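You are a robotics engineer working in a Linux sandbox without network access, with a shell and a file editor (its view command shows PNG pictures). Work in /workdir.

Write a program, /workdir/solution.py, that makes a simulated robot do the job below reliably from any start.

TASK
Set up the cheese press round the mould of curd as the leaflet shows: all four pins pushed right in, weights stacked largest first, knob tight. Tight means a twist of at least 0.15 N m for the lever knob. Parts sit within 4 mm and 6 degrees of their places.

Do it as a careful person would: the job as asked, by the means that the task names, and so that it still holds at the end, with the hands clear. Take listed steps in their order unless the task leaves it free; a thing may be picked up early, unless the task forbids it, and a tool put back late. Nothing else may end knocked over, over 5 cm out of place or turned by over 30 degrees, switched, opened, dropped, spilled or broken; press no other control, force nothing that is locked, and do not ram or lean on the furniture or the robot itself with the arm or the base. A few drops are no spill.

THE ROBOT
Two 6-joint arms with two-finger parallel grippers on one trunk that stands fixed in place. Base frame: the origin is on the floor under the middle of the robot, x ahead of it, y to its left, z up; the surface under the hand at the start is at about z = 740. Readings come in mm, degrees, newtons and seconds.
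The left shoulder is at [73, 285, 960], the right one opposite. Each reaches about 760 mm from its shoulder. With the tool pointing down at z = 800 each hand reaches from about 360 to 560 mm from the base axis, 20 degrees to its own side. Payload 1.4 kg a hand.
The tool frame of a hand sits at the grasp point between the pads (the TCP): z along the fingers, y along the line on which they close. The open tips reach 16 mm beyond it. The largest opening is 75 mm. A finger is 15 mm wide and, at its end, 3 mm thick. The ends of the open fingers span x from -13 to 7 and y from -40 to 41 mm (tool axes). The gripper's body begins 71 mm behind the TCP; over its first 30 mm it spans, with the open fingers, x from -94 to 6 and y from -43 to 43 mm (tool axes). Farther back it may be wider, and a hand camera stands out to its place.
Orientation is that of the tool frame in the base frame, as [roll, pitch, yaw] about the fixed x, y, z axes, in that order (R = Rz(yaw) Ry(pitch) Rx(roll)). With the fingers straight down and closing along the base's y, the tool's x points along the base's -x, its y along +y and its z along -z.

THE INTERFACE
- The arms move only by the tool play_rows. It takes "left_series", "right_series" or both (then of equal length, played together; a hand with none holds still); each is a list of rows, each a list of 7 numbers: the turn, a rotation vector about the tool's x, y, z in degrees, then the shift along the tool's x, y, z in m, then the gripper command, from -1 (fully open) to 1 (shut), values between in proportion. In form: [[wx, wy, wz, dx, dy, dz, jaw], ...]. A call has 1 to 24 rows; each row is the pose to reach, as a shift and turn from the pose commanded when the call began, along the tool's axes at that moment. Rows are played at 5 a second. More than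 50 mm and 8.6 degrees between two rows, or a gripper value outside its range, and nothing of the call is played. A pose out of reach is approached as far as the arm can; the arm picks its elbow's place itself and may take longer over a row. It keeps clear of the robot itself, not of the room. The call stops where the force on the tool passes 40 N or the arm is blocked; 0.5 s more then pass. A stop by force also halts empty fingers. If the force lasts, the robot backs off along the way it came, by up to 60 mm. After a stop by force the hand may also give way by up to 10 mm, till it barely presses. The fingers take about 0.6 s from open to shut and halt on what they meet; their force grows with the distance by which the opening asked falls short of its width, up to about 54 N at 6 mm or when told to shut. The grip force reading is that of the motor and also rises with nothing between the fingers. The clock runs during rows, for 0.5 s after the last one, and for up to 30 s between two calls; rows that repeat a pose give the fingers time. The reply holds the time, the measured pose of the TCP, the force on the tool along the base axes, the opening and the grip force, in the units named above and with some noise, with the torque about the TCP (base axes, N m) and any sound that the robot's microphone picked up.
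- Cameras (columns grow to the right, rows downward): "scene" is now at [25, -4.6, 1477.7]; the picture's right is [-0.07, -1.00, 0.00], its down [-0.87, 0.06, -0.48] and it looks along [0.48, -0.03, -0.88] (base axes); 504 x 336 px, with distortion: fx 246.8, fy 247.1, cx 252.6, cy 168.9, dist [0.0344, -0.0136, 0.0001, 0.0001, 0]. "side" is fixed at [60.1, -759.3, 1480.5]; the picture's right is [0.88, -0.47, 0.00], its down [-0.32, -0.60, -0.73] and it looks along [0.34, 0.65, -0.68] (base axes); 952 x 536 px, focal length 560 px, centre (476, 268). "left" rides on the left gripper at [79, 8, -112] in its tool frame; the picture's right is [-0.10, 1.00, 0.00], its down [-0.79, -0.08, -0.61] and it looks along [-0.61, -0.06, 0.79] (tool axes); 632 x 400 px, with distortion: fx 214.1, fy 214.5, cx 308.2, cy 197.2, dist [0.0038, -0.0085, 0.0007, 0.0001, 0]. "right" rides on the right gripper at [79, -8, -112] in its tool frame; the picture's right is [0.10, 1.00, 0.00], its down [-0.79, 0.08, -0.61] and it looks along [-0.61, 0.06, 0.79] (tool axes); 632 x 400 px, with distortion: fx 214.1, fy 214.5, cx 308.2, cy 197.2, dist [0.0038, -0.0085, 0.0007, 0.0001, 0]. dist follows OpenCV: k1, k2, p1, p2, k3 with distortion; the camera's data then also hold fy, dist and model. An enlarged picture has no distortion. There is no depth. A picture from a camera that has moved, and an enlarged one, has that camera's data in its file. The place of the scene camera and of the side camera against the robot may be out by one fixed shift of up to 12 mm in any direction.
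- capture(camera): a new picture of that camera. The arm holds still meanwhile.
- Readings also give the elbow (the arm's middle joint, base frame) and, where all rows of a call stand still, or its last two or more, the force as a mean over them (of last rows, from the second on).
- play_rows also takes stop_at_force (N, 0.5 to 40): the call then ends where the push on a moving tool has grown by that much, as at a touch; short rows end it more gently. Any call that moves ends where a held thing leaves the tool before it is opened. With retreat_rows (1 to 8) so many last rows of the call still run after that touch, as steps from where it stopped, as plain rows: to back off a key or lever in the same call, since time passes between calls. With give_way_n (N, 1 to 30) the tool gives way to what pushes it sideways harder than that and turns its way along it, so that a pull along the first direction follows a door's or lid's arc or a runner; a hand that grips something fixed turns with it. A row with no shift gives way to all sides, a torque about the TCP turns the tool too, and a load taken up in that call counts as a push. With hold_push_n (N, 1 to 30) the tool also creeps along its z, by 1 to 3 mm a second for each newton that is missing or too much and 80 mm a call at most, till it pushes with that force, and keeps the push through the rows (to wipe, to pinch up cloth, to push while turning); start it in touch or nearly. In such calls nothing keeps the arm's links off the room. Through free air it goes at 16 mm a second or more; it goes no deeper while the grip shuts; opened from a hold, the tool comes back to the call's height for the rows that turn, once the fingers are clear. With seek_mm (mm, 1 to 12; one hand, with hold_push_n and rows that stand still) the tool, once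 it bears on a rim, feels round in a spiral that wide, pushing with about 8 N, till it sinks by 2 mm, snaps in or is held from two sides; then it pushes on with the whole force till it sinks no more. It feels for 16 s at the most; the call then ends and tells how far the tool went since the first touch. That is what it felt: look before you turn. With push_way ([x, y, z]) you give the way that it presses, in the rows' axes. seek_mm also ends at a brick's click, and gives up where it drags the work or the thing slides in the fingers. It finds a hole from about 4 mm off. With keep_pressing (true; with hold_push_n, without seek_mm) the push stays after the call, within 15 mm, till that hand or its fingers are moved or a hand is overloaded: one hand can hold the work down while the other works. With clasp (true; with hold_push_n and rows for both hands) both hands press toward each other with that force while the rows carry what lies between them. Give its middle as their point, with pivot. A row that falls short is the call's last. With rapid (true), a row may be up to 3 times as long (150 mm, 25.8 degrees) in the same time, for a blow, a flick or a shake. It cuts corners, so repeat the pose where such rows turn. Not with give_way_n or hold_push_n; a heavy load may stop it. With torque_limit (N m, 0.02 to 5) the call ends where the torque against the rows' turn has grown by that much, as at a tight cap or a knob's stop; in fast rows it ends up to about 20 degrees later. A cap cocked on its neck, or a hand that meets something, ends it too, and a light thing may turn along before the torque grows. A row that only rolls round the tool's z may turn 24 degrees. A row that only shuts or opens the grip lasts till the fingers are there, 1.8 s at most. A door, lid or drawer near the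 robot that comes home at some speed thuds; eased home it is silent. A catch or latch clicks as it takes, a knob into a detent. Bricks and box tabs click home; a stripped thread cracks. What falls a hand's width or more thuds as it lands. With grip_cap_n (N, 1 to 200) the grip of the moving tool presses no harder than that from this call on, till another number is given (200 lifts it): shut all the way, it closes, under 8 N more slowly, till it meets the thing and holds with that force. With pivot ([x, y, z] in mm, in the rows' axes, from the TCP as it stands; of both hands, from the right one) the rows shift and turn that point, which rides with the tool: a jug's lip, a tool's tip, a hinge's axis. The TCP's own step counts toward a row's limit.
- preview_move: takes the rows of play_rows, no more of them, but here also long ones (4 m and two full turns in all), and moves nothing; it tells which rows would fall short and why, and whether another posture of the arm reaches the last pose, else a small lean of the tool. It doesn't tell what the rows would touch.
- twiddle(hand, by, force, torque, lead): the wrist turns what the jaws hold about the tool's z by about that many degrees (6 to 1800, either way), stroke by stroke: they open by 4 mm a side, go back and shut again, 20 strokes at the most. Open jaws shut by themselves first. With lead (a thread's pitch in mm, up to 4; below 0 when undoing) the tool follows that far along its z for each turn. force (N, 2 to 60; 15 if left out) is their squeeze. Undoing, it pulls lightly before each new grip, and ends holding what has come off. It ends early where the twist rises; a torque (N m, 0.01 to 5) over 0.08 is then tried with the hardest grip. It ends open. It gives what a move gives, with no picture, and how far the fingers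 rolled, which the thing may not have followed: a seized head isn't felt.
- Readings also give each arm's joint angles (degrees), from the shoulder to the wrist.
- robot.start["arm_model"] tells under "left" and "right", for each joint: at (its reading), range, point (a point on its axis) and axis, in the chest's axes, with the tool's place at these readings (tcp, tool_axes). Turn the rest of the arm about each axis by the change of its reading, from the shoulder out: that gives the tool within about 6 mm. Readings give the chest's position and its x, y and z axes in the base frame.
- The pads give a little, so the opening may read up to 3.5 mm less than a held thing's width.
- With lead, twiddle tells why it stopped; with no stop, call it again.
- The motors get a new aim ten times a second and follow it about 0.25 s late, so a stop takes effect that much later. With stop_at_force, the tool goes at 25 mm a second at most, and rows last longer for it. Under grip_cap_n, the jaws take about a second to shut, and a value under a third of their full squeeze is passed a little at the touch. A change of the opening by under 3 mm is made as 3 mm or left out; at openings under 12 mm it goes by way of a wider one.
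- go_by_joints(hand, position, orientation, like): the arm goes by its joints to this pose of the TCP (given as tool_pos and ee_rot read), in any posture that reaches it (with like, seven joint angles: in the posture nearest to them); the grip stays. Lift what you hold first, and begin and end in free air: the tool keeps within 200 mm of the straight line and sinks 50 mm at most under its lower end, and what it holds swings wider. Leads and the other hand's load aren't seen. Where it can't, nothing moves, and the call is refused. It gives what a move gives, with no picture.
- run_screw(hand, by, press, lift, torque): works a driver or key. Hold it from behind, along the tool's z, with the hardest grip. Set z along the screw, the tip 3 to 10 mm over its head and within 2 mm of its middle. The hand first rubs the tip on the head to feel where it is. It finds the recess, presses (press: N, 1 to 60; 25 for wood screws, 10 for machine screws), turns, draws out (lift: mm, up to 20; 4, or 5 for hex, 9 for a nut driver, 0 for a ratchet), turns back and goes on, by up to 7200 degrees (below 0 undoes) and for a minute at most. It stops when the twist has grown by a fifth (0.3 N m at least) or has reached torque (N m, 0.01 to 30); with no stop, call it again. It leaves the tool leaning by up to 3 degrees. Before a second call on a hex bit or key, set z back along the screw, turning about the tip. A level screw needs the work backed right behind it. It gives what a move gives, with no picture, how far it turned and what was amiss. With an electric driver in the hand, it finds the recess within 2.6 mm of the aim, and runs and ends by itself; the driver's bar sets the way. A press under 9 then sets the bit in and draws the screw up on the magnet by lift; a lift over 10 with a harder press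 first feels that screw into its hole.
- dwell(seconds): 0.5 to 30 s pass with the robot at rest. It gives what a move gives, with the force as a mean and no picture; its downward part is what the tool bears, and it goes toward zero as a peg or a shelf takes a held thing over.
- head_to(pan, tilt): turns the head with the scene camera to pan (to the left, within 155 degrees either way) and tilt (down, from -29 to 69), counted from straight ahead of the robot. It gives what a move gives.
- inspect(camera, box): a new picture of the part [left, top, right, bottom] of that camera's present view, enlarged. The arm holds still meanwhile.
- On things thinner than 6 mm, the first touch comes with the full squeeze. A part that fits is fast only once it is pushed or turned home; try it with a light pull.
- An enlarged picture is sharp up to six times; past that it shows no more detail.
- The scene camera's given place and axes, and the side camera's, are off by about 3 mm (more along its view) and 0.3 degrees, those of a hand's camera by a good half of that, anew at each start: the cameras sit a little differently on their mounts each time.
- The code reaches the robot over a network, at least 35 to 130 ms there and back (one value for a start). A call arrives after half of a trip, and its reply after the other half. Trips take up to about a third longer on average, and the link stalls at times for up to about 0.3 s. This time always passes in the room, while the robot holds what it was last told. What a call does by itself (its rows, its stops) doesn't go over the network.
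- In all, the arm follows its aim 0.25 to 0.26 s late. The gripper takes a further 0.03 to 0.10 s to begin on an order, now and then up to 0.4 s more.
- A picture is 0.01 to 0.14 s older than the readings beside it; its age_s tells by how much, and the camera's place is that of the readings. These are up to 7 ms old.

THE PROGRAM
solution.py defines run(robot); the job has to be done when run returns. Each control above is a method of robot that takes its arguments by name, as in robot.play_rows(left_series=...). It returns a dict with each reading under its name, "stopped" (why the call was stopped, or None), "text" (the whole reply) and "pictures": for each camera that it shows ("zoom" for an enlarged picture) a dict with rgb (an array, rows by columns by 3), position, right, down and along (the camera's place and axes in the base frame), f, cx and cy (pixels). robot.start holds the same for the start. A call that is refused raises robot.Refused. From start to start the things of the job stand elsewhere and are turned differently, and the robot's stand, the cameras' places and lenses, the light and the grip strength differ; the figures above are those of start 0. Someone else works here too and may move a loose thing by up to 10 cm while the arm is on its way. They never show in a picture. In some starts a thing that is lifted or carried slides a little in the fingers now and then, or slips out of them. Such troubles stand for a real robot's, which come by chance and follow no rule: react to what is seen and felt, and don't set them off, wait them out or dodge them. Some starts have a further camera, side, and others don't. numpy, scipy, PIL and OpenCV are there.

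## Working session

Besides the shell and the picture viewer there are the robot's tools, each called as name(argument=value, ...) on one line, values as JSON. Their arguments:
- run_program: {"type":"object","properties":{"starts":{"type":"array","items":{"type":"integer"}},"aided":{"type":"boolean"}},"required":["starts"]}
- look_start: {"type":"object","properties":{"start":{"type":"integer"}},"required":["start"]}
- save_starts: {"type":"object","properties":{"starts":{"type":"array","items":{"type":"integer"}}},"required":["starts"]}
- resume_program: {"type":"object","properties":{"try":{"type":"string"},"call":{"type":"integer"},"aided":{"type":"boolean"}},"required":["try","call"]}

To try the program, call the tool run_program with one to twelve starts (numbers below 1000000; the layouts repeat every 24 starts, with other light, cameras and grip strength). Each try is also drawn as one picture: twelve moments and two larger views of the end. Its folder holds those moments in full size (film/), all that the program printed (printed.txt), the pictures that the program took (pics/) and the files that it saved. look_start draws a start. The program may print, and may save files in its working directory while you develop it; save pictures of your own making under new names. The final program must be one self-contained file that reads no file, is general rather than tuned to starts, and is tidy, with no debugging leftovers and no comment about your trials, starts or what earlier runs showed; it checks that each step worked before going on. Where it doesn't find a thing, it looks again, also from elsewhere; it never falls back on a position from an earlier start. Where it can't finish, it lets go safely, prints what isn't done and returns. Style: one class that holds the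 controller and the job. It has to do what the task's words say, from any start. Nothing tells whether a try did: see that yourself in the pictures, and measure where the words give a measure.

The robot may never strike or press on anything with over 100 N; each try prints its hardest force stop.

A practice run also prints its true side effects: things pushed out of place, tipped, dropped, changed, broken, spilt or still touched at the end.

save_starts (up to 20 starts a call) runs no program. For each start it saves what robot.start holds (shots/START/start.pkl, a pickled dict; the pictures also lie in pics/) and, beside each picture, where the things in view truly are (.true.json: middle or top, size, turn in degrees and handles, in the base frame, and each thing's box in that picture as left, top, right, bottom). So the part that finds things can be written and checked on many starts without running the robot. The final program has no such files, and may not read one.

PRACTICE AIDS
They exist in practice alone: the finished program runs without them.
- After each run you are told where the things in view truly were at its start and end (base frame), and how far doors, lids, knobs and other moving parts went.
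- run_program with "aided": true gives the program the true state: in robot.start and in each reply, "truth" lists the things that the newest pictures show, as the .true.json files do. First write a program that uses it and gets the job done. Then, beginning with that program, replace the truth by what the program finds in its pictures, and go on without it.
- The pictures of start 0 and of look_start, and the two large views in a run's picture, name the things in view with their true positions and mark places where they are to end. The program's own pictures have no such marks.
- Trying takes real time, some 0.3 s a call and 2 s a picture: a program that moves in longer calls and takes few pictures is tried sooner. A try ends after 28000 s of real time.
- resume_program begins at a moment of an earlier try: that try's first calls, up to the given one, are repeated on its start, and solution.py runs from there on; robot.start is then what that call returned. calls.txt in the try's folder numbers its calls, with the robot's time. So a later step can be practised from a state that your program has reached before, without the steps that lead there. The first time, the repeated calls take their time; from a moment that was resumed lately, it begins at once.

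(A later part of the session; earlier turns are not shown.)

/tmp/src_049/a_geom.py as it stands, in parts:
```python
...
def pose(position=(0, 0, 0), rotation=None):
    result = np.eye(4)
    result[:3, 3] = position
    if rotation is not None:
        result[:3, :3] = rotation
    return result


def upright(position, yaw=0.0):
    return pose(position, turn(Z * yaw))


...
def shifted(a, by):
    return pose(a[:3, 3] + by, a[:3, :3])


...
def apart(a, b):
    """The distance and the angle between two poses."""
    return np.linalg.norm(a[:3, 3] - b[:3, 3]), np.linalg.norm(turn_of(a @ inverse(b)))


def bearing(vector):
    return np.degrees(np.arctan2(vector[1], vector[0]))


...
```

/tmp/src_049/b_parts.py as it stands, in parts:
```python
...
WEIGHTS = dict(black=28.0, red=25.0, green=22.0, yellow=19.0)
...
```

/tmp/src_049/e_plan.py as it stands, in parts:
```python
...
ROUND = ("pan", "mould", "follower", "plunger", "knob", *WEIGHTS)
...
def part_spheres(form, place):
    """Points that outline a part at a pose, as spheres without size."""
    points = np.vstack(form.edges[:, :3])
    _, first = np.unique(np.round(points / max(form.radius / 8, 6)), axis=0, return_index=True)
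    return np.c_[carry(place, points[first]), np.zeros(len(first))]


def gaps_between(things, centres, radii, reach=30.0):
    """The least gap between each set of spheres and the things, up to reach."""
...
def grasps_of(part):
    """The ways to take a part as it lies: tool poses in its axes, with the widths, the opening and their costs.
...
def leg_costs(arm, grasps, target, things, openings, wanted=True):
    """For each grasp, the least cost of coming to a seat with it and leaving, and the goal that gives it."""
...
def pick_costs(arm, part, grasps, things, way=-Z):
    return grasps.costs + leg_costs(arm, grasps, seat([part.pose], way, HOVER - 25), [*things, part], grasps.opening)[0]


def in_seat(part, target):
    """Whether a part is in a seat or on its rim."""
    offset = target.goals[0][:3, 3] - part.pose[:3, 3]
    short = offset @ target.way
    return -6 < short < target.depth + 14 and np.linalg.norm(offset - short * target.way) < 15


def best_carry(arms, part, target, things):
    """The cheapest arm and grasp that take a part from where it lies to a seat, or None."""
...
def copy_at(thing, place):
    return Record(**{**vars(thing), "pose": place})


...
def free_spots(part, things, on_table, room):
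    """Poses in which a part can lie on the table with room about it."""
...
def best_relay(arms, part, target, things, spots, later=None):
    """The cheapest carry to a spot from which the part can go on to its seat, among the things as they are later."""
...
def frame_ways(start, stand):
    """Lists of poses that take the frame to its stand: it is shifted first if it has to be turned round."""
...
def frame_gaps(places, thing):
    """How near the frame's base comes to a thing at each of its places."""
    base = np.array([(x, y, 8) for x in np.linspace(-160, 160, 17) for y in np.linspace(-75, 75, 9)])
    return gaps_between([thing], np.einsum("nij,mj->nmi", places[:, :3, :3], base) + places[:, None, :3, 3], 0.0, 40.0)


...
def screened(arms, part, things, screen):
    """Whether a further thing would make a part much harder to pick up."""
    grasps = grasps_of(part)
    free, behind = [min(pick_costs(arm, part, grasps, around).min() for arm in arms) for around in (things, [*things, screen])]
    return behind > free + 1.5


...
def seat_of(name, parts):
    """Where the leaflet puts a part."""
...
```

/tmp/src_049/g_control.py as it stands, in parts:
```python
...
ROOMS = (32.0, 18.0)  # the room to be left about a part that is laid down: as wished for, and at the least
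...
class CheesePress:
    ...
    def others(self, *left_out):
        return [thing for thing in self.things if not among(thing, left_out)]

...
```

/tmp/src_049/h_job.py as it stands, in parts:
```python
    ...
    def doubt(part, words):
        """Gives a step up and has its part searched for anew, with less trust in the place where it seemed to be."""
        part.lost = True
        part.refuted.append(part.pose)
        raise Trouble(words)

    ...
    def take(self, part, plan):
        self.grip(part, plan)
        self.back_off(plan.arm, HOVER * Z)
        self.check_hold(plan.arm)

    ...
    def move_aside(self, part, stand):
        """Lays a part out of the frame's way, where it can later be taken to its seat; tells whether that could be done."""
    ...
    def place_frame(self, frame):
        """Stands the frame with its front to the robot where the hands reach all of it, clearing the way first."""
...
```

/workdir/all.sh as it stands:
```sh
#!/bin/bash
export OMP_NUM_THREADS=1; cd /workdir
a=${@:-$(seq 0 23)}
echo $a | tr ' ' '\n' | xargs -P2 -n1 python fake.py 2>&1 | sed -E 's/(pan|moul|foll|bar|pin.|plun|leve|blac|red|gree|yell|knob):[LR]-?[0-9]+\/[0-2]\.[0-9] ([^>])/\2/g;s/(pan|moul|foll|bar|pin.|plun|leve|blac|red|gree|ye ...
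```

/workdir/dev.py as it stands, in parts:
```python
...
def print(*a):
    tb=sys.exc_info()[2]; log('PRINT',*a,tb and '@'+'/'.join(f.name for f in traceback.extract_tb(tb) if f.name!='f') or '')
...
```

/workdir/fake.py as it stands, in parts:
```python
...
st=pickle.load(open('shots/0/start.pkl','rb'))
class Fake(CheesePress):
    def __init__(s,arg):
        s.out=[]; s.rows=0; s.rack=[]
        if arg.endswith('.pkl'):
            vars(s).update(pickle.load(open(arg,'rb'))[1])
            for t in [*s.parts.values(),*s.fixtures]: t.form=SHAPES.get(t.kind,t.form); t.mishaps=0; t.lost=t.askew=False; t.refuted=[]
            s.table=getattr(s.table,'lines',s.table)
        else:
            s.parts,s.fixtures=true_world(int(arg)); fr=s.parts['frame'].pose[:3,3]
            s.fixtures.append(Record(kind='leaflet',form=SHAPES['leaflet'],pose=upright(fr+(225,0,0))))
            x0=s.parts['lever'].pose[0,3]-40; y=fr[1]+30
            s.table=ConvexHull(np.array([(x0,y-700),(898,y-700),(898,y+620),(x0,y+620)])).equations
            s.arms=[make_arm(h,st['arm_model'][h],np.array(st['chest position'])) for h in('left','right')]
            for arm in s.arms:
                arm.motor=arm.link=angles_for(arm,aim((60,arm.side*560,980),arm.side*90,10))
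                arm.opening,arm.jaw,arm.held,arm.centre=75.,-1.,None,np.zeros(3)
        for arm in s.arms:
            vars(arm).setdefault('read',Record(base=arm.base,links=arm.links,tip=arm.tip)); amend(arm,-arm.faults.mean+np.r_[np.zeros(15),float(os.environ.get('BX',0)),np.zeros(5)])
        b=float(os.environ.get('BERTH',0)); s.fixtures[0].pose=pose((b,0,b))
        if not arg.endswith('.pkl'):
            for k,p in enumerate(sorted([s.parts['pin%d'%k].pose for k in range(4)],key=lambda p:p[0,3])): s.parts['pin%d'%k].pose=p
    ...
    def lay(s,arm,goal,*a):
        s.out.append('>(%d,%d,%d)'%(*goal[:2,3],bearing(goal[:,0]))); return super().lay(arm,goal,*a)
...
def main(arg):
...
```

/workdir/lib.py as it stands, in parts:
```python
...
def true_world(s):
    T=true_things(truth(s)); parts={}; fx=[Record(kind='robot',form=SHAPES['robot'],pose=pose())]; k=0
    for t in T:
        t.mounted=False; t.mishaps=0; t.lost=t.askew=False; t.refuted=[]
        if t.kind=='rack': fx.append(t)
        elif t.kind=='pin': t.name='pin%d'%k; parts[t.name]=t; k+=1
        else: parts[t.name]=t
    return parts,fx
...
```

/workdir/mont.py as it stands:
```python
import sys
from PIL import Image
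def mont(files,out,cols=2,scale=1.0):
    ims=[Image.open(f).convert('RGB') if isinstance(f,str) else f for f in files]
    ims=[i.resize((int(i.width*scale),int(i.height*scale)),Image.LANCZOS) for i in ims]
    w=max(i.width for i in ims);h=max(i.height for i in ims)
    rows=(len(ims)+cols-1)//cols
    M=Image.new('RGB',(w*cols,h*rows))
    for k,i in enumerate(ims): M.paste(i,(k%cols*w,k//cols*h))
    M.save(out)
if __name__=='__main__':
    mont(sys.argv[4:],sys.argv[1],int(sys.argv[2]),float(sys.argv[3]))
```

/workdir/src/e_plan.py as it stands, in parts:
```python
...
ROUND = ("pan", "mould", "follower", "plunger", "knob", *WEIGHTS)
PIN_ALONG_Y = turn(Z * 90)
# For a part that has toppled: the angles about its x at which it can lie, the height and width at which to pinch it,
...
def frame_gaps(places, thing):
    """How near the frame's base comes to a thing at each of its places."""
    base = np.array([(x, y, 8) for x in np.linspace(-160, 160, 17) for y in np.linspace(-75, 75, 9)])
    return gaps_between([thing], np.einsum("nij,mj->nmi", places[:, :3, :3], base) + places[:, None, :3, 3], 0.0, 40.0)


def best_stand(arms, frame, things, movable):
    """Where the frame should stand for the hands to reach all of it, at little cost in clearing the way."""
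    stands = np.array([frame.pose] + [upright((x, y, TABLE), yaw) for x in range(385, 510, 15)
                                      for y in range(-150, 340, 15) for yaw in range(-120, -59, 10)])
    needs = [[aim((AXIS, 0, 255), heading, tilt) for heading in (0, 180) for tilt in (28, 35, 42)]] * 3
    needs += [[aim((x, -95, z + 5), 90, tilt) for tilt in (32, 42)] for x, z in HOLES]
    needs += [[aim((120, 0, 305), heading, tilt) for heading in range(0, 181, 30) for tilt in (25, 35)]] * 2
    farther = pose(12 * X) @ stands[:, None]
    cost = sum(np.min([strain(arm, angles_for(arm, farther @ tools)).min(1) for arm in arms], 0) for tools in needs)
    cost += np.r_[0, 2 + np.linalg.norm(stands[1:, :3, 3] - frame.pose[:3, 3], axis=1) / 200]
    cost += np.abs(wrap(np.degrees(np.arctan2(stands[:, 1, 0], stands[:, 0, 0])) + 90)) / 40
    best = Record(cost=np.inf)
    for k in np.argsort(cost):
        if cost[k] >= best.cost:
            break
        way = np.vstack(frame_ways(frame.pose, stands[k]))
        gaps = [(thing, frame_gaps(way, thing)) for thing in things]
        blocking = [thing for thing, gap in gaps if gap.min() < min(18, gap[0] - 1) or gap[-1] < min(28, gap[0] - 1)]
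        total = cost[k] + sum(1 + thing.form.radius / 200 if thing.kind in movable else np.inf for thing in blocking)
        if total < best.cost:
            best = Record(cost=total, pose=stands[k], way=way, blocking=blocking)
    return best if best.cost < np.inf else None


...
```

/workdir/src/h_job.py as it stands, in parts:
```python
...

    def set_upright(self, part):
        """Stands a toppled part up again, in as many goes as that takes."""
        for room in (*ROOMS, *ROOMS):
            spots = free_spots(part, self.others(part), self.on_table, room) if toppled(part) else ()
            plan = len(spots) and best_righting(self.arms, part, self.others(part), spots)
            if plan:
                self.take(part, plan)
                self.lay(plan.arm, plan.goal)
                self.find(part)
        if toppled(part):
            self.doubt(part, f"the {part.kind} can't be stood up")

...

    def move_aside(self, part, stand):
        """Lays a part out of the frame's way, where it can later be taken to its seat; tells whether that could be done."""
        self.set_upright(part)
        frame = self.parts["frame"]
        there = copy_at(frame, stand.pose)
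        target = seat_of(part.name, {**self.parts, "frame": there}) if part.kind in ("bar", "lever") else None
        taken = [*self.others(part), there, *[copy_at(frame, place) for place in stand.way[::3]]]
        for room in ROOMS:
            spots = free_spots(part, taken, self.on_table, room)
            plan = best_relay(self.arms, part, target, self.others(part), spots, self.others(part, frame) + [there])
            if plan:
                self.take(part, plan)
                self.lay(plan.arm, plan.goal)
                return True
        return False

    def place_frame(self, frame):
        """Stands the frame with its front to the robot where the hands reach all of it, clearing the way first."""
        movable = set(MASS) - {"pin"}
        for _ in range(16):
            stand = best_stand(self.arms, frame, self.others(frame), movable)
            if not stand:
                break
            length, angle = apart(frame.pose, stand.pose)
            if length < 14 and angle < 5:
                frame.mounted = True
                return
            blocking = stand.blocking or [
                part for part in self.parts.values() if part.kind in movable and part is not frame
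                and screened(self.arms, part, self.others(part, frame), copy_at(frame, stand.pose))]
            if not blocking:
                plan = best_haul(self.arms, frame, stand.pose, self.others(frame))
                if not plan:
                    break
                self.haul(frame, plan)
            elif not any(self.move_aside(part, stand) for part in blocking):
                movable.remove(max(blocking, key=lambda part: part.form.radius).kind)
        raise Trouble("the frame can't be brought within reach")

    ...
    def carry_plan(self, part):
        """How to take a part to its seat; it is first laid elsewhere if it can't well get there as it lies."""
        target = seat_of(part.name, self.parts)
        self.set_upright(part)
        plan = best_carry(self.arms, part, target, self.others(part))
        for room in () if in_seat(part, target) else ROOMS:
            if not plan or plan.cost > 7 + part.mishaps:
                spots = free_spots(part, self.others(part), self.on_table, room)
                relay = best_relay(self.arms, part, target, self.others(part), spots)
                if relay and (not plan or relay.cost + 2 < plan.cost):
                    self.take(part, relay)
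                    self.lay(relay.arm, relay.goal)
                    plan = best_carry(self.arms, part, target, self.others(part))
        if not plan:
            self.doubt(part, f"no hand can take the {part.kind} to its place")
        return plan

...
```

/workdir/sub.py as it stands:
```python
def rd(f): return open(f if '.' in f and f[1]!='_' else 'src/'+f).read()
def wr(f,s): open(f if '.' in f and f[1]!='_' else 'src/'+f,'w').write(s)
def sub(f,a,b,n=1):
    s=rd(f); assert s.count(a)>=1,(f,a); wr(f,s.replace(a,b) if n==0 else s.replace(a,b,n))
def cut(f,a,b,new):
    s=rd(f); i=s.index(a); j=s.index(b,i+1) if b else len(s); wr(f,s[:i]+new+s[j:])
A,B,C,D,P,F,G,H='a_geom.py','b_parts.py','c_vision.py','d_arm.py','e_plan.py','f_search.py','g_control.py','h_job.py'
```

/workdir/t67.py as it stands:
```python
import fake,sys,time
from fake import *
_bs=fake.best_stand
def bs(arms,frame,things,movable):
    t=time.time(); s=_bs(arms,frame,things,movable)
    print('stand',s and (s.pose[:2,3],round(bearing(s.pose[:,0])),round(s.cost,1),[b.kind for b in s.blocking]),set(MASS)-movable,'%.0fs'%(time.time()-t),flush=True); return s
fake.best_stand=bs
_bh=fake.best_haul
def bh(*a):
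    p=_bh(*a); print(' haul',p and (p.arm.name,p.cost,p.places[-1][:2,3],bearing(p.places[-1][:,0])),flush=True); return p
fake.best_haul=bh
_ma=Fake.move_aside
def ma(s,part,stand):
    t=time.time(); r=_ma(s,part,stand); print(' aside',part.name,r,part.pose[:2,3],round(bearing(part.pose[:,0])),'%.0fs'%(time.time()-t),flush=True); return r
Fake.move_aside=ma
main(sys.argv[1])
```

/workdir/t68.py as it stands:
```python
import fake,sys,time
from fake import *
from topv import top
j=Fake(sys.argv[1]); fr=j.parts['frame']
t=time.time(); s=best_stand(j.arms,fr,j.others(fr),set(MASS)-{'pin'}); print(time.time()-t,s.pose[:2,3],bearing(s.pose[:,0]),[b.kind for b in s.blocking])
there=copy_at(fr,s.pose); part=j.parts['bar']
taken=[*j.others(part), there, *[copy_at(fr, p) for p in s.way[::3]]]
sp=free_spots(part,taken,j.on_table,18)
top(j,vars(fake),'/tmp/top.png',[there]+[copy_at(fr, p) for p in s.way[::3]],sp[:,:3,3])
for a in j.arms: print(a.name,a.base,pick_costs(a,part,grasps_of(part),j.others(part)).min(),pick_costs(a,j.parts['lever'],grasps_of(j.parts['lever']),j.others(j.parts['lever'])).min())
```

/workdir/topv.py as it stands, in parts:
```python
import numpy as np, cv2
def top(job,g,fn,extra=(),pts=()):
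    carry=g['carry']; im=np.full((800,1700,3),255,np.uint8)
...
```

```bash
cd /workdir; export OMP_NUM_THREADS=1; cat > e.py <<'E'
from sub import *
sub(P,'''    base = np.array([(x, y, 8) for x in np.linspace(-160, 160, 17) for y in np.linspace(-75, 75, 9)])
    return gaps_between([thing], np.einsum("nij,mj->nmi", places[:, :3, :3], base) + places[:, None, :3, 3], 0.0, 40.0)
''','''    return gaps_between([thing], FOOTPRINT @ places[:, :3].swapaxes(1, 2), 0.0, 40.0)
''')
sub(P,'''PIN_ALONG_Y =''','''FOOTPRINT = np.array([(x, y, 8, 1) for x in np.linspace(-160, 160, 17) for y in np.linspace(-75, 75, 9)])  # the frame's
PIN_ALONG_Y =''')
sub(P,'''        way = np.vstack(frame_ways(frame.pose, stands[k]))
        gaps = [(thing, frame_gaps(way, thing)) for thing in things]
        blocking = [thing for thing, gap in gaps if gap.min() < min(18, gap[0] - 1) or gap[-1] < min(28, gap[0] - 1)]
        total = cost[k] + sum(1 + thing.form.radius / 200 if thing.kind in movable else np.inf for thing in blocking)
        if total < best.cost:
            best = Record(cost=total, pose=stands[k], way=way, blocking=blocking)
''','''        way, total, blocking = np.vstack(frame_ways(frame.pose, stands[k])), cost[k], []
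        for thing in sorted(things, key=lambda thing: apart(thing.pose, stands[k])[0]):
            gaps = frame_gaps(way, thing)
            if gaps.min() < min(18, gaps[0] - 1) or gaps[-1] < min(28, gaps[0] - 1):
                total += 1 + thing.form.radius / 200 if thing.kind in movable else np.inf
                blocking.append(thing)
            if total >= best.cost:
                break
        else:
            best = Record(cost=total, pose=stands[k], way=way, blocking=blocking)
''')
sub(H,'''        for room in ROOMS:
            spots = free_spots(part, taken, self.on_table, room)
            plan = best_relay(self.arms, part, target, self.others(part), spots, self.others(part, frame) + [there])
''','''        for onward, room in itertools.product((target, None) if target else (None,), ROOMS):
            spots = free_spots(part, taken, self.on_table, room)
            plan = best_relay(self.arms, part, onward, self.others(part), spots, self.others(part, frame) + [there])
''')
sub(H,'''"""Lays a part out of the frame's way, where it can later be taken to its seat; tells whether that could be done."""''','''"""Lays a part out of the frame's way, if it can be where one carry takes it to its seat; tells whether it did."""''')
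E
python e.py; python t67.py runs/049_start159/S0007_frame.pkl
```

```text
stand (array([490., -90.]), -120, np.float64(9.6), ['bar', 'lever', 'black']) {'pin'} 5s
 aside bar True [ 480. -630.] -150 1s
stand (array([490., -90.]), -120, np.float64(8.1), ['lever', 'black']) {'pin'} 3s
 aside lever True [ 480. -510.] -150 1s
stand (array([490., -90.]), -120, np.float64(6.3), ['black']) {'pin'} 2s
 aside black True [ 510. -330.] -75 0s
stand (array([490., -90.]), -120, np.float64(5.1), []) {'pin'} 0s
 haul ('right', np.float64(9.407697733819479), array([490., -90.]), np.float64(-167.0348180843936))
stand (array([490., -90.]), -120, np.float64(4.5), []) {'pin'} 0s
 haul ('left', np.float64(2.403792124600044), array([490., -90.]), np.float64(-119.99999999999999))
stand (array([490., -90.]), -120, np.float64(2.5), []) {'pin'} 0s
049_start159 bar:R35/6.0 >(480,-630,-150) leve:R15/5.7 >(480,-510,-149) blac:R20/2.8 >(510,-330,-75) fram:R50/9.4 >(490,-89,-167) fram:L50/2.4 >(490,-90,-119) pan:L35/1.2 moul:R35/1.2 foll:L40/1.3 bar:R35/3.4 pin0:R15/3.0 >(360,-270,-59) pin0:L40/1.5 pin1:R30/1.5 plun:L45/1.9 leve:R30/3.9 pin2:R5/3.3 >(360,-270,-59) pin2:L40/1.7 pin3:R30/1.6 blac:R30/1.3 red:R45/1.9 gree:R35/1.6 yell:R30/1.6 knob:R35/1.1 stroke r16/40 | 18s cpu, 795s sim
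```

```bash
cd /workdir; export OMP_NUM_THREADS=1; cat > t69.py <<'E'
from lib import *
for s in range(24):
    p,f=true_world(s)
    fr=p['frame'].pose
    print(s,' '.join('%s(%.0f,%.0f%s)'%(k[:4],*(t.pose[:2,3]-(0 if k=='frame' else fr[:2,3])),',%.0f'%bearing(t.pose[:,0]) if k in('frame','bar','lever','pin0') else '') for k,t in p.items() if k not in('pin1','pin2','pin3')))
E
python t69.py
```

```text
0 fram(471,-17,-89) pan(44,308) moul(-163,182) foll(-123,358) bar(-134,-65,-93) plun(-197,389) leve(-235,-65,-100) pin0(-190,-310,2) blac(-72,-291) red(81,-373) gree(90,-287) yell(-77,-368) knob(-90,-429)
1 fram(493,-56,86) pan(-10,273) moul(-160,224) foll(-174,431) bar(-155,4,-88) plun(-256,301) leve(-258,100,89) pin0(-185,-160,-27) blac(-74,-241) red(201,-328) gree(36,-256) yell(-34,-360) knob(49,-384)
2 fram(556,-8,-102) pan(-214,390) moul(-165,158) foll(-15,304) bar(-167,-30,-94) plun(-171,277) leve(-262,-55,-83) pin0(-235,-309,-11) blac(-114,-316) red(-38,-353) gree(-7,-248) yell(-90,-424) knob(32,-584)
3 fram(547,-60,-82) pan(49,257) moul(-169,244) foll(-159,494) bar(-178,5,-107) plun(-38,389) leve(-270,-15,-92) pin0(-236,-281,11) blac(-82,-226) red(5,-393) gree(40,-248) yell(-18,-311) knob(-121,-451)
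4 fram(540,-98,-89) pan(0,256) moul(-154,326) foll(76,408) bar(-144,63,-91) plun(-162,461) leve(-230,42,-90) pin0(-168,-209,0) blac(-77,-262) red(133,-332) gree(26,-319) yell(1,-393) knob(123,-405)
5 fram(510,-20,-90) pan(34,240) moul(-155,290) foll(13,443) bar(-151,-21,-87) plun(-72,380) leve(-224,-48,-93) pin0(-137,-215,-6) blac(42,-211) red(222,-243) gree(197,-158) yell(-39,-241) knob(64,-411)
6 fram(533,-59,79) pan(115,297) moul(-85,240) foll(43,431) bar(-173,-81,-84) plun(-185,397) leve(-254,-18,-89) pin0(-179,-250,-5) blac(-92,-258) red(94,-313) gree(21,-257) yell(-22,-383) knob(-7,-593)
7 fram(484,235,-90) pan(134,255) moul(-126,272) foll(-39,398) bar(-131,-14,-88) plun(-113,188) leve(-248,38,-93) pin0(-189,-237,8) blac(-89,-208) red(67,-377) gree(17,-206) yell(-18,-375) knob(89,-451)
8 fram(510,180,-90) pan(146,273) moul(-34,337) foll(-164,434) bar(-141,74,-86) plun(-40,226) leve(-219,101,-87) pin0(-212,-209,1) blac(-68,-250) red(142,-381) gree(74,-217) yell(37,-286) knob(52,-413)
9 fram(492,-40,-96) pan(29,324) moul(-191,246) foll(-13,476) bar(-142,14,-95) plun(-272,359) leve(-241,0,-91) pin0(-238,-281,1) blac(-53,-221) red(29,-339) gree(51,-259) yell(-101,-400) knob(102,-470)
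10 fram(446,223,-90) pan(100,251) moul(-87,285) foll(-73,499) bar(-121,37,-90) plun(155,446) leve(-204,58,-83) pin0(-136,-181,4) blac(-7,-252) red(147,-267) gree(142,-171) yell(1,-355) knob(160,-426)
11 fram(474,136,-93) pan(59,247) moul(-127,256) foll(-139,423) bar(-138,51,-86) plun(-39,217) leve(-230,133,-87) pin0(-209,-261,15) blac(-138,-142) red(193,-315) gree(102,-228) yell(11,-368) knob(115,-442)
12 fram(505,-86,-89) pan(86,282) moul(-219,288) foll(-48,427) bar(-172,-24,-84) plun(-113,346) leve(-263,-5,-94) pin0(-260,-259,1) blac(-164,-269) red(30,-409) gree(82,-265) yell(-8,-242) knob(-93,-358)
13 fram(510,-20,-90) pan(19,266) moul(-119,281) foll(-111,460) bar(-155,-40,92) plun(125,235) leve(-221,307,88) pin0(-202,-270,-6) blac(-45,-251) red(117,-332) gree(36,-260) yell(-5,-346) knob(-73,-448)
14 fram(547,76,-77) pan(-205,108) moul(-127,260) foll(-2,298) bar(-172,-108,-87) plun(-181,510) leve(-273,-147,-93) pin0(-177,-287,-13) blac(-63,-225) red(110,-343) gree(15,-266) yell(-44,-363) knob(28,-523)
15 fram(602,-77,91) pan(-20,316) moul(-159,224) foll(-112,455) bar(-171,4,-98) plun(-242,405) leve(-266,26,-94) pin0(-210,-282,1) blac(-230,-185) red(65,-392) gree(30,-254) yell(-71,-330) knob(-56,-434)
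16 fram(560,-120,-90) pan(41,293) moul(-130,256) foll(-95,387) bar(-144,-68,-80) plun(-196,337) leve(-233,74,-91) pin0(-188,-233,18) blac(-15,-227) red(38,-344) gree(166,-242) yell(-70,-308) knob(-5,-467)
17 fram(536,222,-88) pan(41,291) moul(-144,170) foll(-156,354) bar(-145,-44,-95) plun(-51,412) leve(-231,60,-88) pin0(-211,-323,18) blac(-82,-289) red(14,-238) gree(97,-221) yell(36,-329) knob(-31,-392)
18 fram(604,-77,-98) pan(99,337) moul(-219,270) foll(-91,358) bar(-170,68,-88) plun(-204,355) leve(-264,36,-89) pin0(-235,-259,-10) blac(-171,-153) red(-28,-319) gree(15,-231) yell(-132,-327) knob(30,-408)
19 fram(534,-89,-84) pan(25,271) moul(-129,270) foll(-78,461) bar(-162,51,97) plun(-251,210) leve(-245,7,-89) pin0(-185,-287,-12) blac(-78,-259) red(128,-311) gree(44,-255) yell(32,-405) knob(-99,-416)
20 fram(510,180,-90) pan(197,299) moul(-115,313) foll(58,443) bar(-141,76,-80) plun(136,166) leve(-217,103,-90) pin0(-155,-200,4) blac(-47,-215) red(113,-236) gree(29,-223) yell(-64,-306) knob(-87,-389)
21 fram(518,-72,-87) pan(-11,271) moul(-191,258) foll(-59,406) bar(-138,-39,83) plun(-129,405) leve(-241,5,-90) pin0(-153,-254,-18) blac(-40,-229) red(23,-345) gree(50,-226) yell(-69,-324) knob(108,-400)
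22 fram(557,171,-99) pan(118,325) moul(-113,312) foll(-157,531) bar(-170,55,-89) plun(-178,460) leve(-261,113,-101) pin0(-218,-242,-3) blac(-208,-135) red(117,-325) gree(-40,-228) yell(-110,-257) knob(-135,-432)
23 fram(472,255,83) pan(91,338) moul(-155,256) foll(-141,388) bar(-164,-17,-90) plun(-37,289) leve(-235,22,-94) pin0(-163,-286,-22) blac(-63,-271) red(171,-285) gree(88,-282) yell(-28,-365) knob(-54,-546)
```

```bash
cd /workdir; export OMP_NUM_THREADS=1; cat > e.py <<'E'
from sub import *
sub('fake.py',"s.parts,s.fixtures=true_world(int(arg));","s.parts,s.fixtures=true_world(int(arg)) if arg[0] not in 'rf' else mixed_world(int(arg[1:]),arg[0]=='f');")
sub('fake.py',"class Fake(",'''def mixed_world(seed,flip):
    rng=np.random.default_rng(seed); W=[true_world(k) for k in range(24)]
    while True:
        k=rng.integers(24); parts,fx=true_world(k); fr=parts['frame']; o=fr.pose[:3,3]+(*rng.uniform(-15,15,2),0); y=bearing(fr.pose[:,0])
        y=-90+rng.normal()*6+180*flip; fr.pose=upright(o,y); done=[fr]; ok=True
        for n in ['bar','lever','pin0','pan','mould','follower','plunger','black','red','green','yellow','knob']:
            for _ in range(60):
                p2,f2=W[rng.integers(24)]; d=o-p2['frame'].pose[:3,3]+(*rng.uniform(-10,10,2),0)
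                grp=[(parts['pin%d'%i],p2['pin%d'%i]) for i in range(4)]+[(fx[1],f2[1])] if n=='pin0' else [(parts[n],p2[n])]
                for a,b in grp: a.pose=shifted(b.pose,d)
                pts=np.vstack([part_spheres(a.form,a.pose)[:,:3] for a,b in grp])
                if gaps_between(done,pts[None],0.,40.)[0]>22 and pts[:,0].min()>200 and grp[0][0].pose[0,3]<(700 if n in WEIGHTS else 720): break
            else: ok=False; break
            done+=[a for a,b in grp]
        if ok: return parts,fx
class Fake(''')
E
python e.py; time ./all.sh f1 f2 f3 f4 f5 f6 f7 f8 f9 f10 f11 f12 f13 f14 f15 f16
```

```text
f1 bar:L20/3.8 >(360,630,29) fram:L50/11.2 >(445,225,6) fram:L30/2.6 >(444,225,-70) bar:L30/2.1 pin0:R-5/3.8 >(390,-210,-59) pin1:R0/3.5 >(390,-210,-59) pin2:R0/3.6 >(390,-210,-59) pin3:R0/3.4 >(390,-30,0) red:R50/3.0 yell:R50/3.2 knob:R50/3.2 stroke l14/40 | 14s cpu, 798s sim
f10 bar:R35/6.1 >(480,-630,-150) leve:L15/3.4 >(420,330,-120) fram:R50/8.9 >(475,-45,-159) bar:R35/3.2 pin0:R20/3.4 >(450,-210,-29) pin1:R20/2.7 >(390,60,0) leve:L15/5.6 >(480,120,-149) leve:R30/3.8 pin2:R20/4.6 >(390,60,0) pin2:L45/3.1 pin3:R20/2.8 >(390,60,0) gree:R45/2.0 stroke r15/40 | 18s cpu, 849s sim
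f11 bar:R20/4.7 >(420,-600,-150) fram:R50/9.0 >(474,-30,-158) bar:R35/2.6 pin0:R0/5.5 >(450,-210,-59) pin0:L35/3.5 pin1:R10/3.4 >(360,60,0) leve:L15/5.6 >(450,120,-149) leve:R30/3.8 pin2:R20/4.3 >(420,90,0) red:R30/1.6 stroke r15/40 | 14s cpu, 772s sim
f12 bar:L25/4.2 >(390,600,29) fram:L50/11.3 >(474,29,0) fram:R50/3.2 >(475,30,-79) bar:L35/2.6 pin0:R15/2.7 >(360,-120,-29) pin1:R15/2.8 >(360,-120,-29) pin2:R15/2.9 >(360,-120,-29) red:R40/1.7 stroke r12/40 | 18s cpu, 756s sim
f13 bar:R25/4.1 >(270,180,-90) blac:R20/2.8 >(510,-300,150) fram:R50/9.1 >(475,-59,-159) bar:R35/2.1 pin0:R10/4.3 >(300,-270,-90) pin1:R10/2.9 >(330,-240,-59) leve:R30/4.1 pin2:R15/3.8 >(360,-270,-59) pin3:R15/3.0 >(330,-240,-59) gree:R35/1.6 stroke r16/40 | 15s cpu, 802s sim
f14 bar:R20/4.9 >(450,-450,-59) fram:R50/9.8 >(505,-60,-167) fram:L50/2.4 >(504,-59,-119) bar:R40/3.2 pin0:R0/3.2 >(330,-210,-59) pin1:R0/3.4 >(390,-420,29) leve:L15/6.5 >(420,120,-149) leve:R30/4.8 pin2:R0/3.5 >(330,-210,-59) pin3:R0/3.5 >(360,-240,-59) gree:R35/1.6 stroke r15/40 | 20s cpu, 833s sim
f15 bar:L20/3.5 >(510,510,0) leve:L20/3.6 >(390,600,59) moul:L40/2.4 >(360,-240,-149) fram:L50/10.1 >(415,210,0) fram:L30/2.4 >(415,209,-59) bar:L25/1.8 leve:L25/1.9 red:R50/2.5 stroke l14/40 | 25s cpu, 702s sim
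f16 bar:R20/3.9 >(420,-510,0) fram:R50/9.4 >(474,-89,-167) fram:L50/2.4 >(475,-90,-119) bar:R35/2.2 pin0:R15/3.4 >(360,0,0) pin1:R15/2.8 >(390,-510,0) leve:R30/3.9 pin2:R15/3.0 >(300,-210,-59) red:R30/1.5 stroke r16/40 | 11s cpu, 745s sim
f2 bar:L45/6.8 >(600,600,0) leve:L15/3.6 >(300,540,90) fram:L50/9.6 >(400,180,-4) fram:L30/2.3 >(400,179,-59) bar:L40/3.9 pin0:R0/3.3 >(420,-90,-59) pin1:R0/3.2 >(390,-210,59) pin2:R0/3.5 >(420,-90,-59) pin3:R5/3.2 >(420,-60,59) gree:R50/2.1 stroke l13/40 | 15s cpu, 820s sim
f3 bar:R20/4.8 >(450,-600,59) fram:R50/9.5 >(475,-75,-166) fram:L50/2.4 >(475,-74,-119) bar:R35/2.8 pin0:R0/3.5 >(300,-240,-90) pin1:R5/3.1 >(360,-270,-59) leve:R30/4.2 pin2:R20/3.0 >(300,-240,-59) red:R30/1.5 stroke r15/40 | 9s cpu, 767s sim
f4 bar:L15/4.4 >(300,630,90) fram:L50/11.5 >(475,255,163) fram:L30/4.2 >(475,255,-120) bar:L30/2.5 pin0:R5/3.0 >(390,30,0) pin1:L10/3.0 >(270,-60,-90) leve:L-15/4.5 pin2:L10/3.0 >(270,-90,-90) pin3:L15/2.7 >(420,0,-59) gree:L40/1.9 stroke l16/40 | 14s cpu, 750s sim
f5 bar:R20/4.1 >(420,-570,-29) leve:R30/7.7 >(450,-690,180) fram:R50/9.4 >(489,-90,-166) fram:L50/2.4 >(489,-90,-119) bar:R35/2.4 pin0:R20/2.9 >(330,-270,-59) leve:R30/4.0 pin2:R15/3.1 >(330,-270,-59) red:R40/1.8 stroke r16/40 | 12s cpu, 774s sim
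f6 bar:R25/6.6 >(330,-240,150) fram:L50/10.3 >(414,224,2) fram:L30/2.4 >(415,225,-59) bar:L40/4.5 pin0:R0/3.4 >(300,-210,-59) pin1:R0/3.3 >(300,-210,-59) pin2:L0/3.5 >(360,60,-59) pin3:L0/3.5 >(360,60,-59) gree:L40/1.8 knob:R50/3.2 stroke l14/40 | 14s cpu, 749s sim
f7 bar:L20/3.5 >(420,630,59) leve:L15/4.2 >(480,510,29) fram:L50/9.9 >(385,164,-6) bar:L25/1.6 pin1:R35/3.2 pin3:R40/6.3 red:R30/3.1 >(480,-60,29) gree:L50/4.1 knob:R50/2.9 >(510,-90,-59) stroke l13/40 | 17s cpu, 732s sim
f8 bar:L5/4.5 >(360,630,-90) FAIL the frame can't be brought within reach @place_frame | 15s cpu, 29s sim
f9 bar:L20/3.7 >(360,660,59) fram:L50/10.9 >(429,194,0) fram:L30/2.5 >(429,195,-70) bar:L25/1.9 pin0:R0/3.3 >(360,-30,-29) pin1:R0/3.2 >(360,-30,-29) leve:L15/3.2 pin2:R5/3.1 >(360,-30,-29) pin3:L15/2.9 >(270,-60,-90) gree:L40/1.8 stroke l13/40 | 18s cpu, 776s sim
real	2m12.667s
user	4m19.602s
sys	0m2.404s
```

```bash
cd /workdir; export OMP_NUM_THREADS=1; python t67.py f8 & (python t68.py f8); wait
```

```text
stand (array([415., 210.]), -60, np.float64(9.3), ['bar', 'lever']) {'pin'} 5s
 aside bar True [360. 630.] -90 1s
4.925923109054565 [415. 210.] -59.99999999999999 ['bar', 'lever']
left [ 60.2 299.9 960. ] 1.836028123648016 1.2583938030437907
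right [  60.2 -300.1  960. ] 1.7171103578725355 inf
stand (array([415., 210.]), -60, np.float64(7.8), ['lever']) {'pin'} 3s
 aside lever False [327.31 313.44] -90 2s
stand None {'lever', 'pin'} 5s
f8 bar:L5/4.5 >(360,630,-90) FAIL the frame can't be brought within reach @place_frame | 16s cpu, 29s sim
```

View /tmp/top.png

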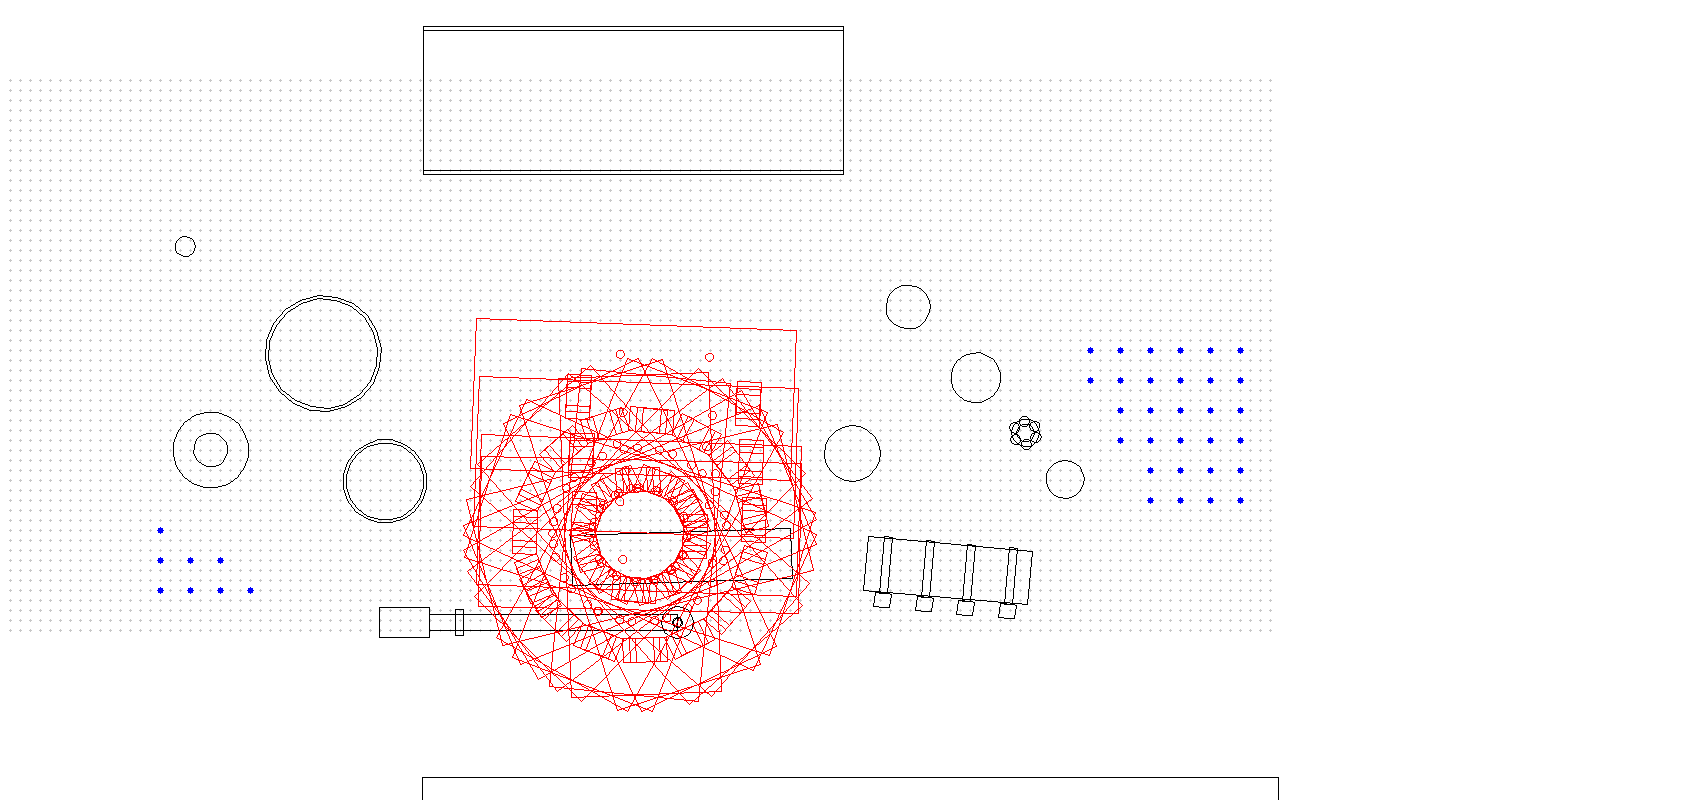

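```bash
cd /workdir; export OMP_NUM_THREADS=1; cat > e.py <<'E'
from sub import *
sub(H,'''            blocking = stand.blocking or [
                part for part in self.parts.values() if part.kind in movable and part is not frame
                and screened(self.arms, part, self.others(part, frame), copy_at(frame, stand.pose))]
''','''            blocking = stand.blocking or [
                part for part in self.parts.values() if part.kind in movable and part is not frame
                and screened(self.arms, part, self.others(part, frame), copy_at(frame, stand.pose))]
            blocking.sort(key=lambda part: -part.form.radius)
''')
sub(H,"movable.remove(max(blocking, key=lambda part: part.form.radius).kind)","movable.remove(blocking[0].kind)")
E
python e.py; time ./all.sh runs/049_start159/S0007_frame.pkl 1 6 15 23 f8 $(seq -f 'f%g' 17 50) > /tmp/o1.txt; cut -c1-170 /tmp/o1.txt | head -5; grep -c stroke /tmp/o1.txt; grep "FAIL\|LIMIT\|NOSTR\|Error" /tmp/o1.txt
```

```text
f17 bar:L15/6.0 >(300,540,90) fram:L50/11.4 >(505,239,161) plun:L25/1.6 >(510,480,105) fram:L40/4.5 >(490,255,-120) bar:L35/3.1 leve:L-20/5.3 red:R50/2.7 stroke l15/40 | 
f18 bar:R20/4.4 >(420,-630,-150) fram:R50/9.2 >(475,-60,-159) bar:R35/2.4 pin0:R0/3.8 >(330,-270,-59) pin1:R0/3.4 >(330,-270,-59) leve:L15/5.5 >(450,90,-149) leve:R30/3.6
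f19 leve:R15/5.7 >(480,-450,180) bar:L25/3.7 >(570,390,59) fram:L50/12.5 >(385,74,-15) fram:R50/2.4 >(384,74,-110) bar:L40/6.8 >(600,0,0) bar:R40/3.8 pin0:R5/3.5 >(300,-2
f20 bar:R15/4.6 >(450,-570,59) fram:R50/9.2 >(474,-60,-158) bar:R35/2.6 pin0:R0/4.0 >(360,-270,-59) pin1:R0/3.3 >(330,-240,-59) leve:R30/3.9 pin2:R15/3.9 >(330,-300,-59) 
f21 bar:L20/4.1 >(450,630,-90) fram:L50/11.6 >(445,300,162) fram:L30/2.9 >(445,300,-119) bar:L30/2.1 pin0:L0/3.3 >(240,0,-90) pin1:L5/3.0 >(240,-90,-90) leve:L20/3.7 pin2
38
f35 leve:L20/3.3 >(480,480,29) bar:L25/3.5 >(450,600,0) moul:R50/3.8 >(510,-480,29) fram:L50/10.2 >(400,180,-5) fram:R50/2.7 >(385,60,-110) bar:L40/7.2 >(600,-30,0) bar:R40/3.0 pin0:L50/3.2 leve:L35/4.5 pin2:R25/3.2 >(510,-60,0) FAIL no free way for the left arm @mount/take/grip/grip/travel | 26s cpu, 585s sim
f8 leve:L15/3.7 >(330,570,90) bar:L20/3.6 >(390,630,-90) fram:L50/10.1 >(414,210,2) fram:L30/2.4 >(414,210,-59) bar:L25/1.8 FAIL no hand can take the plunger to its place @mount/carry_plan/doubt | 13s cpu, 327s sim
real	4m25.450s
user	8m37.939s
sys	0m5.371s
```

```bash
cd /workdir; export OMP_NUM_THREADS=1; time ./all.sh $(seq -f 'r%g' 1 60) > /tmp/o2.txt;  grep -c stroke /tmp/o2.txt; grep "FAIL\|LIMIT\|NOSTR\|Error" /tmp/o2.txt
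```

```text
59
r8 leve:L15/3.6 >(360,570,90) bar:R40/3.7 >(540,-270,29) fram:L50/1.5 >(399,195,-59) FAIL no hand can take the bar to its place @mount/carry_plan/doubt | 9s cpu, 190s sim
real	4m53.286s
user	9m28.873s
sys	0m9.195s
```

```bash
cd /workdir; export OMP_NUM_THREADS=1; cat > t70.py <<'E'
import fake,sys,time
from fake import *
from topv import top
j=main(sys.argv[1]); part=j.parts[sys.argv[2]]
sp=free_spots(part,j.others(part),j.on_table,18)
top(j,vars(fake),'/tmp/top.png',[],sp[:,:3,3])
for a in j.arms: print(a.name,pick_costs(a,part,grasps_of(part),j.others(part)).min(), leg_costs(a,grasps_of(part),seat_of(part.name,j.parts),j.others(part),grasps_of(part).widths[0]+np.array([0,12]))[0].min())
E
python t70.py r8 bar
```

```text
r8 leve:L15/3.6 >(360,570,90) bar:R40/3.7 >(540,-270,29) fram:L50/1.5 >(399,195,-59) pan:L30/1.4 moul:L25/1.0 foll:L30/1.1 FAIL no hand can take the bar to its place @mount/carry_plan/doubt | 12s cpu, 190s sim
left inf 0.6165319455477444
right 1.0858111705193938 inf
```

View /tmp/top.png

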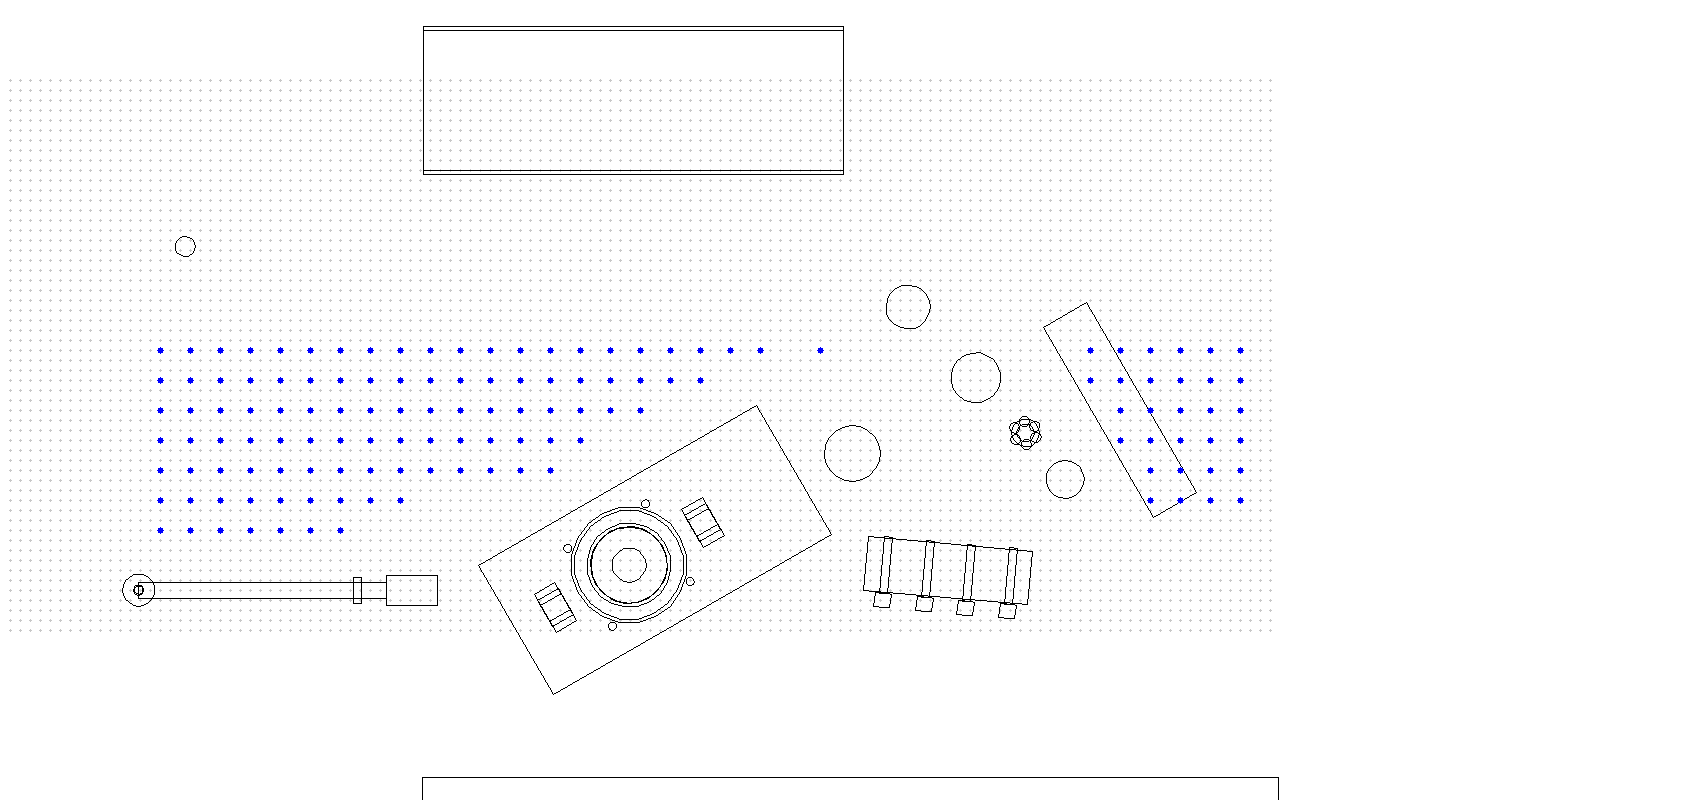

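```bash
cd /workdir; export OMP_NUM_THREADS=1; cat > e.py <<'E'
from sub import *
cut(H,'    def move_aside(','    def place_frame(','''    def move_aside(self, part, stand):
        """Lays a part out of the frame's way, if it can be where one carry takes it to its seat; tells whether it did."""
        self.set_upright(part)
        frame = self.parts["frame"]
        there = copy_at(frame, stand.pose)
        reserved, later = [there, *[copy_at(frame, place) for place in stand.way[::3]]], self.others(part, frame) + [there]
        target = seat_of(part.name, {**self.parts, "frame": there})
        return (part.kind in ("bar", "lever") and self.shift(part, target, reserved, later)
                or self.shift(part, None, reserved, later)
                or self.clear_spot(part, None, reserved) and self.shift(part, None, reserved, later))

''')
sub(H,'''    def set_upright(self, part):''','''    def shift(self, part, target, reserved=(), later=None, bound=np.inf):
        """Lays a part on a free spot from which it can go on to a seat, at a cost under the bound; tells whether it did."""
        for room in ROOMS:
            spots = free_spots(part, [*self.others(part), *reserved], self.on_table, room)
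            plan = best_relay(self.arms, part, target, self.others(part), spots, later)
            if plan and plan.cost < bound:
                self.take(part, plan)
                self.lay(plan.arm, plan.goal)
                return True
        return False

    def clear_spot(self, part, target, reserved=()):
        """Shifts the round parts off a spot that would suit a part; tells whether it shifted any."""
        small = [other for other in self.others(part) if other.kind in ROUND and not other.mounted]
        around = self.others(part, *small)
        plan = best_relay(self.arms, part, target, around, free_spots(part, [*around, *reserved], self.on_table, ROOMS[0]))
        laid = plan and copy_at(part, plan.goal)
        return laid and any([self.shift(other, None, [*reserved, laid]) for other in small
                             if gaps_between([laid], other.pose[None, :3, 3], other.form.high[0], 40.0) < ROOMS[0]])

    def set_upright(self, part):''')
cut(H,'        plan = best_carry(self.arms, part, target, self.others(part))\n        for room in () if','        if not plan:\n            self.doubt(part, f"no hand can take','''        plan = best_carry(self.arms, part, target, self.others(part))
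        if not in_seat(part, target) and (not plan or plan.cost > 7 + part.mishaps):
            if (self.shift(part, target, bound=plan.cost - 2 if plan else np.inf)
                    or not plan and self.clear_spot(part, target) and self.shift(part, target)):
                plan = best_carry(self.arms, part, target, self.others(part))
''')
E
python e.py; python fake.py r8 & python fake.py runs/049_start159/S0007_frame.pkl; wait
```

```text
r8 leve:L15/3.6 >(360,570,90) bar:R40/3.7 >(540,-270,29) fram:L50/1.5 >(399,195,-59) pan:L30/1.4 moul:L25/1.0 foll:L30/1.1 blac:R25/2.8 >(510,-390,119) gree:R45/3.5 >(600,-330,-165) bar:R35/5.5 >(570,-30,0) bar:L40/3.6 pin0:L25/2.6 pin1:L25/1.8 FAIL no hand can take the plunger to its place @mount/carry_plan/doubt | 20s cpu, 406s sim
049_start159 leve:R15/5.7 >(480,-570,180) bar:L30/3.5 >(480,480,0) blac:R20/2.8 >(510,-330,-75) fram:R50/9.4 >(490,-89,-167) fram:L50/2.4 >(490,-90,-119) pan:L35/1.2 moul:R35/1.2 foll:L40/1.3 bar:L20/4.1 >(360,150,-90) bar:R35/2.4 pin0:R15/3.0 >(360,-270,-59) pin0:L40/1.5 pin1:R30/1.5 plun:L45/1.9 leve:R30/3.9 pin2:R5/3.3 >(360,-270,-59) pin2:L40/1.7 pin3:R30/1.6 blac:R30/1.3 red:R45/1.9 gree:R35/1.6 yell:R30/1.6 knob:R35/1.1 stroke r16/40 | 23s cpu, 833s sim
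```

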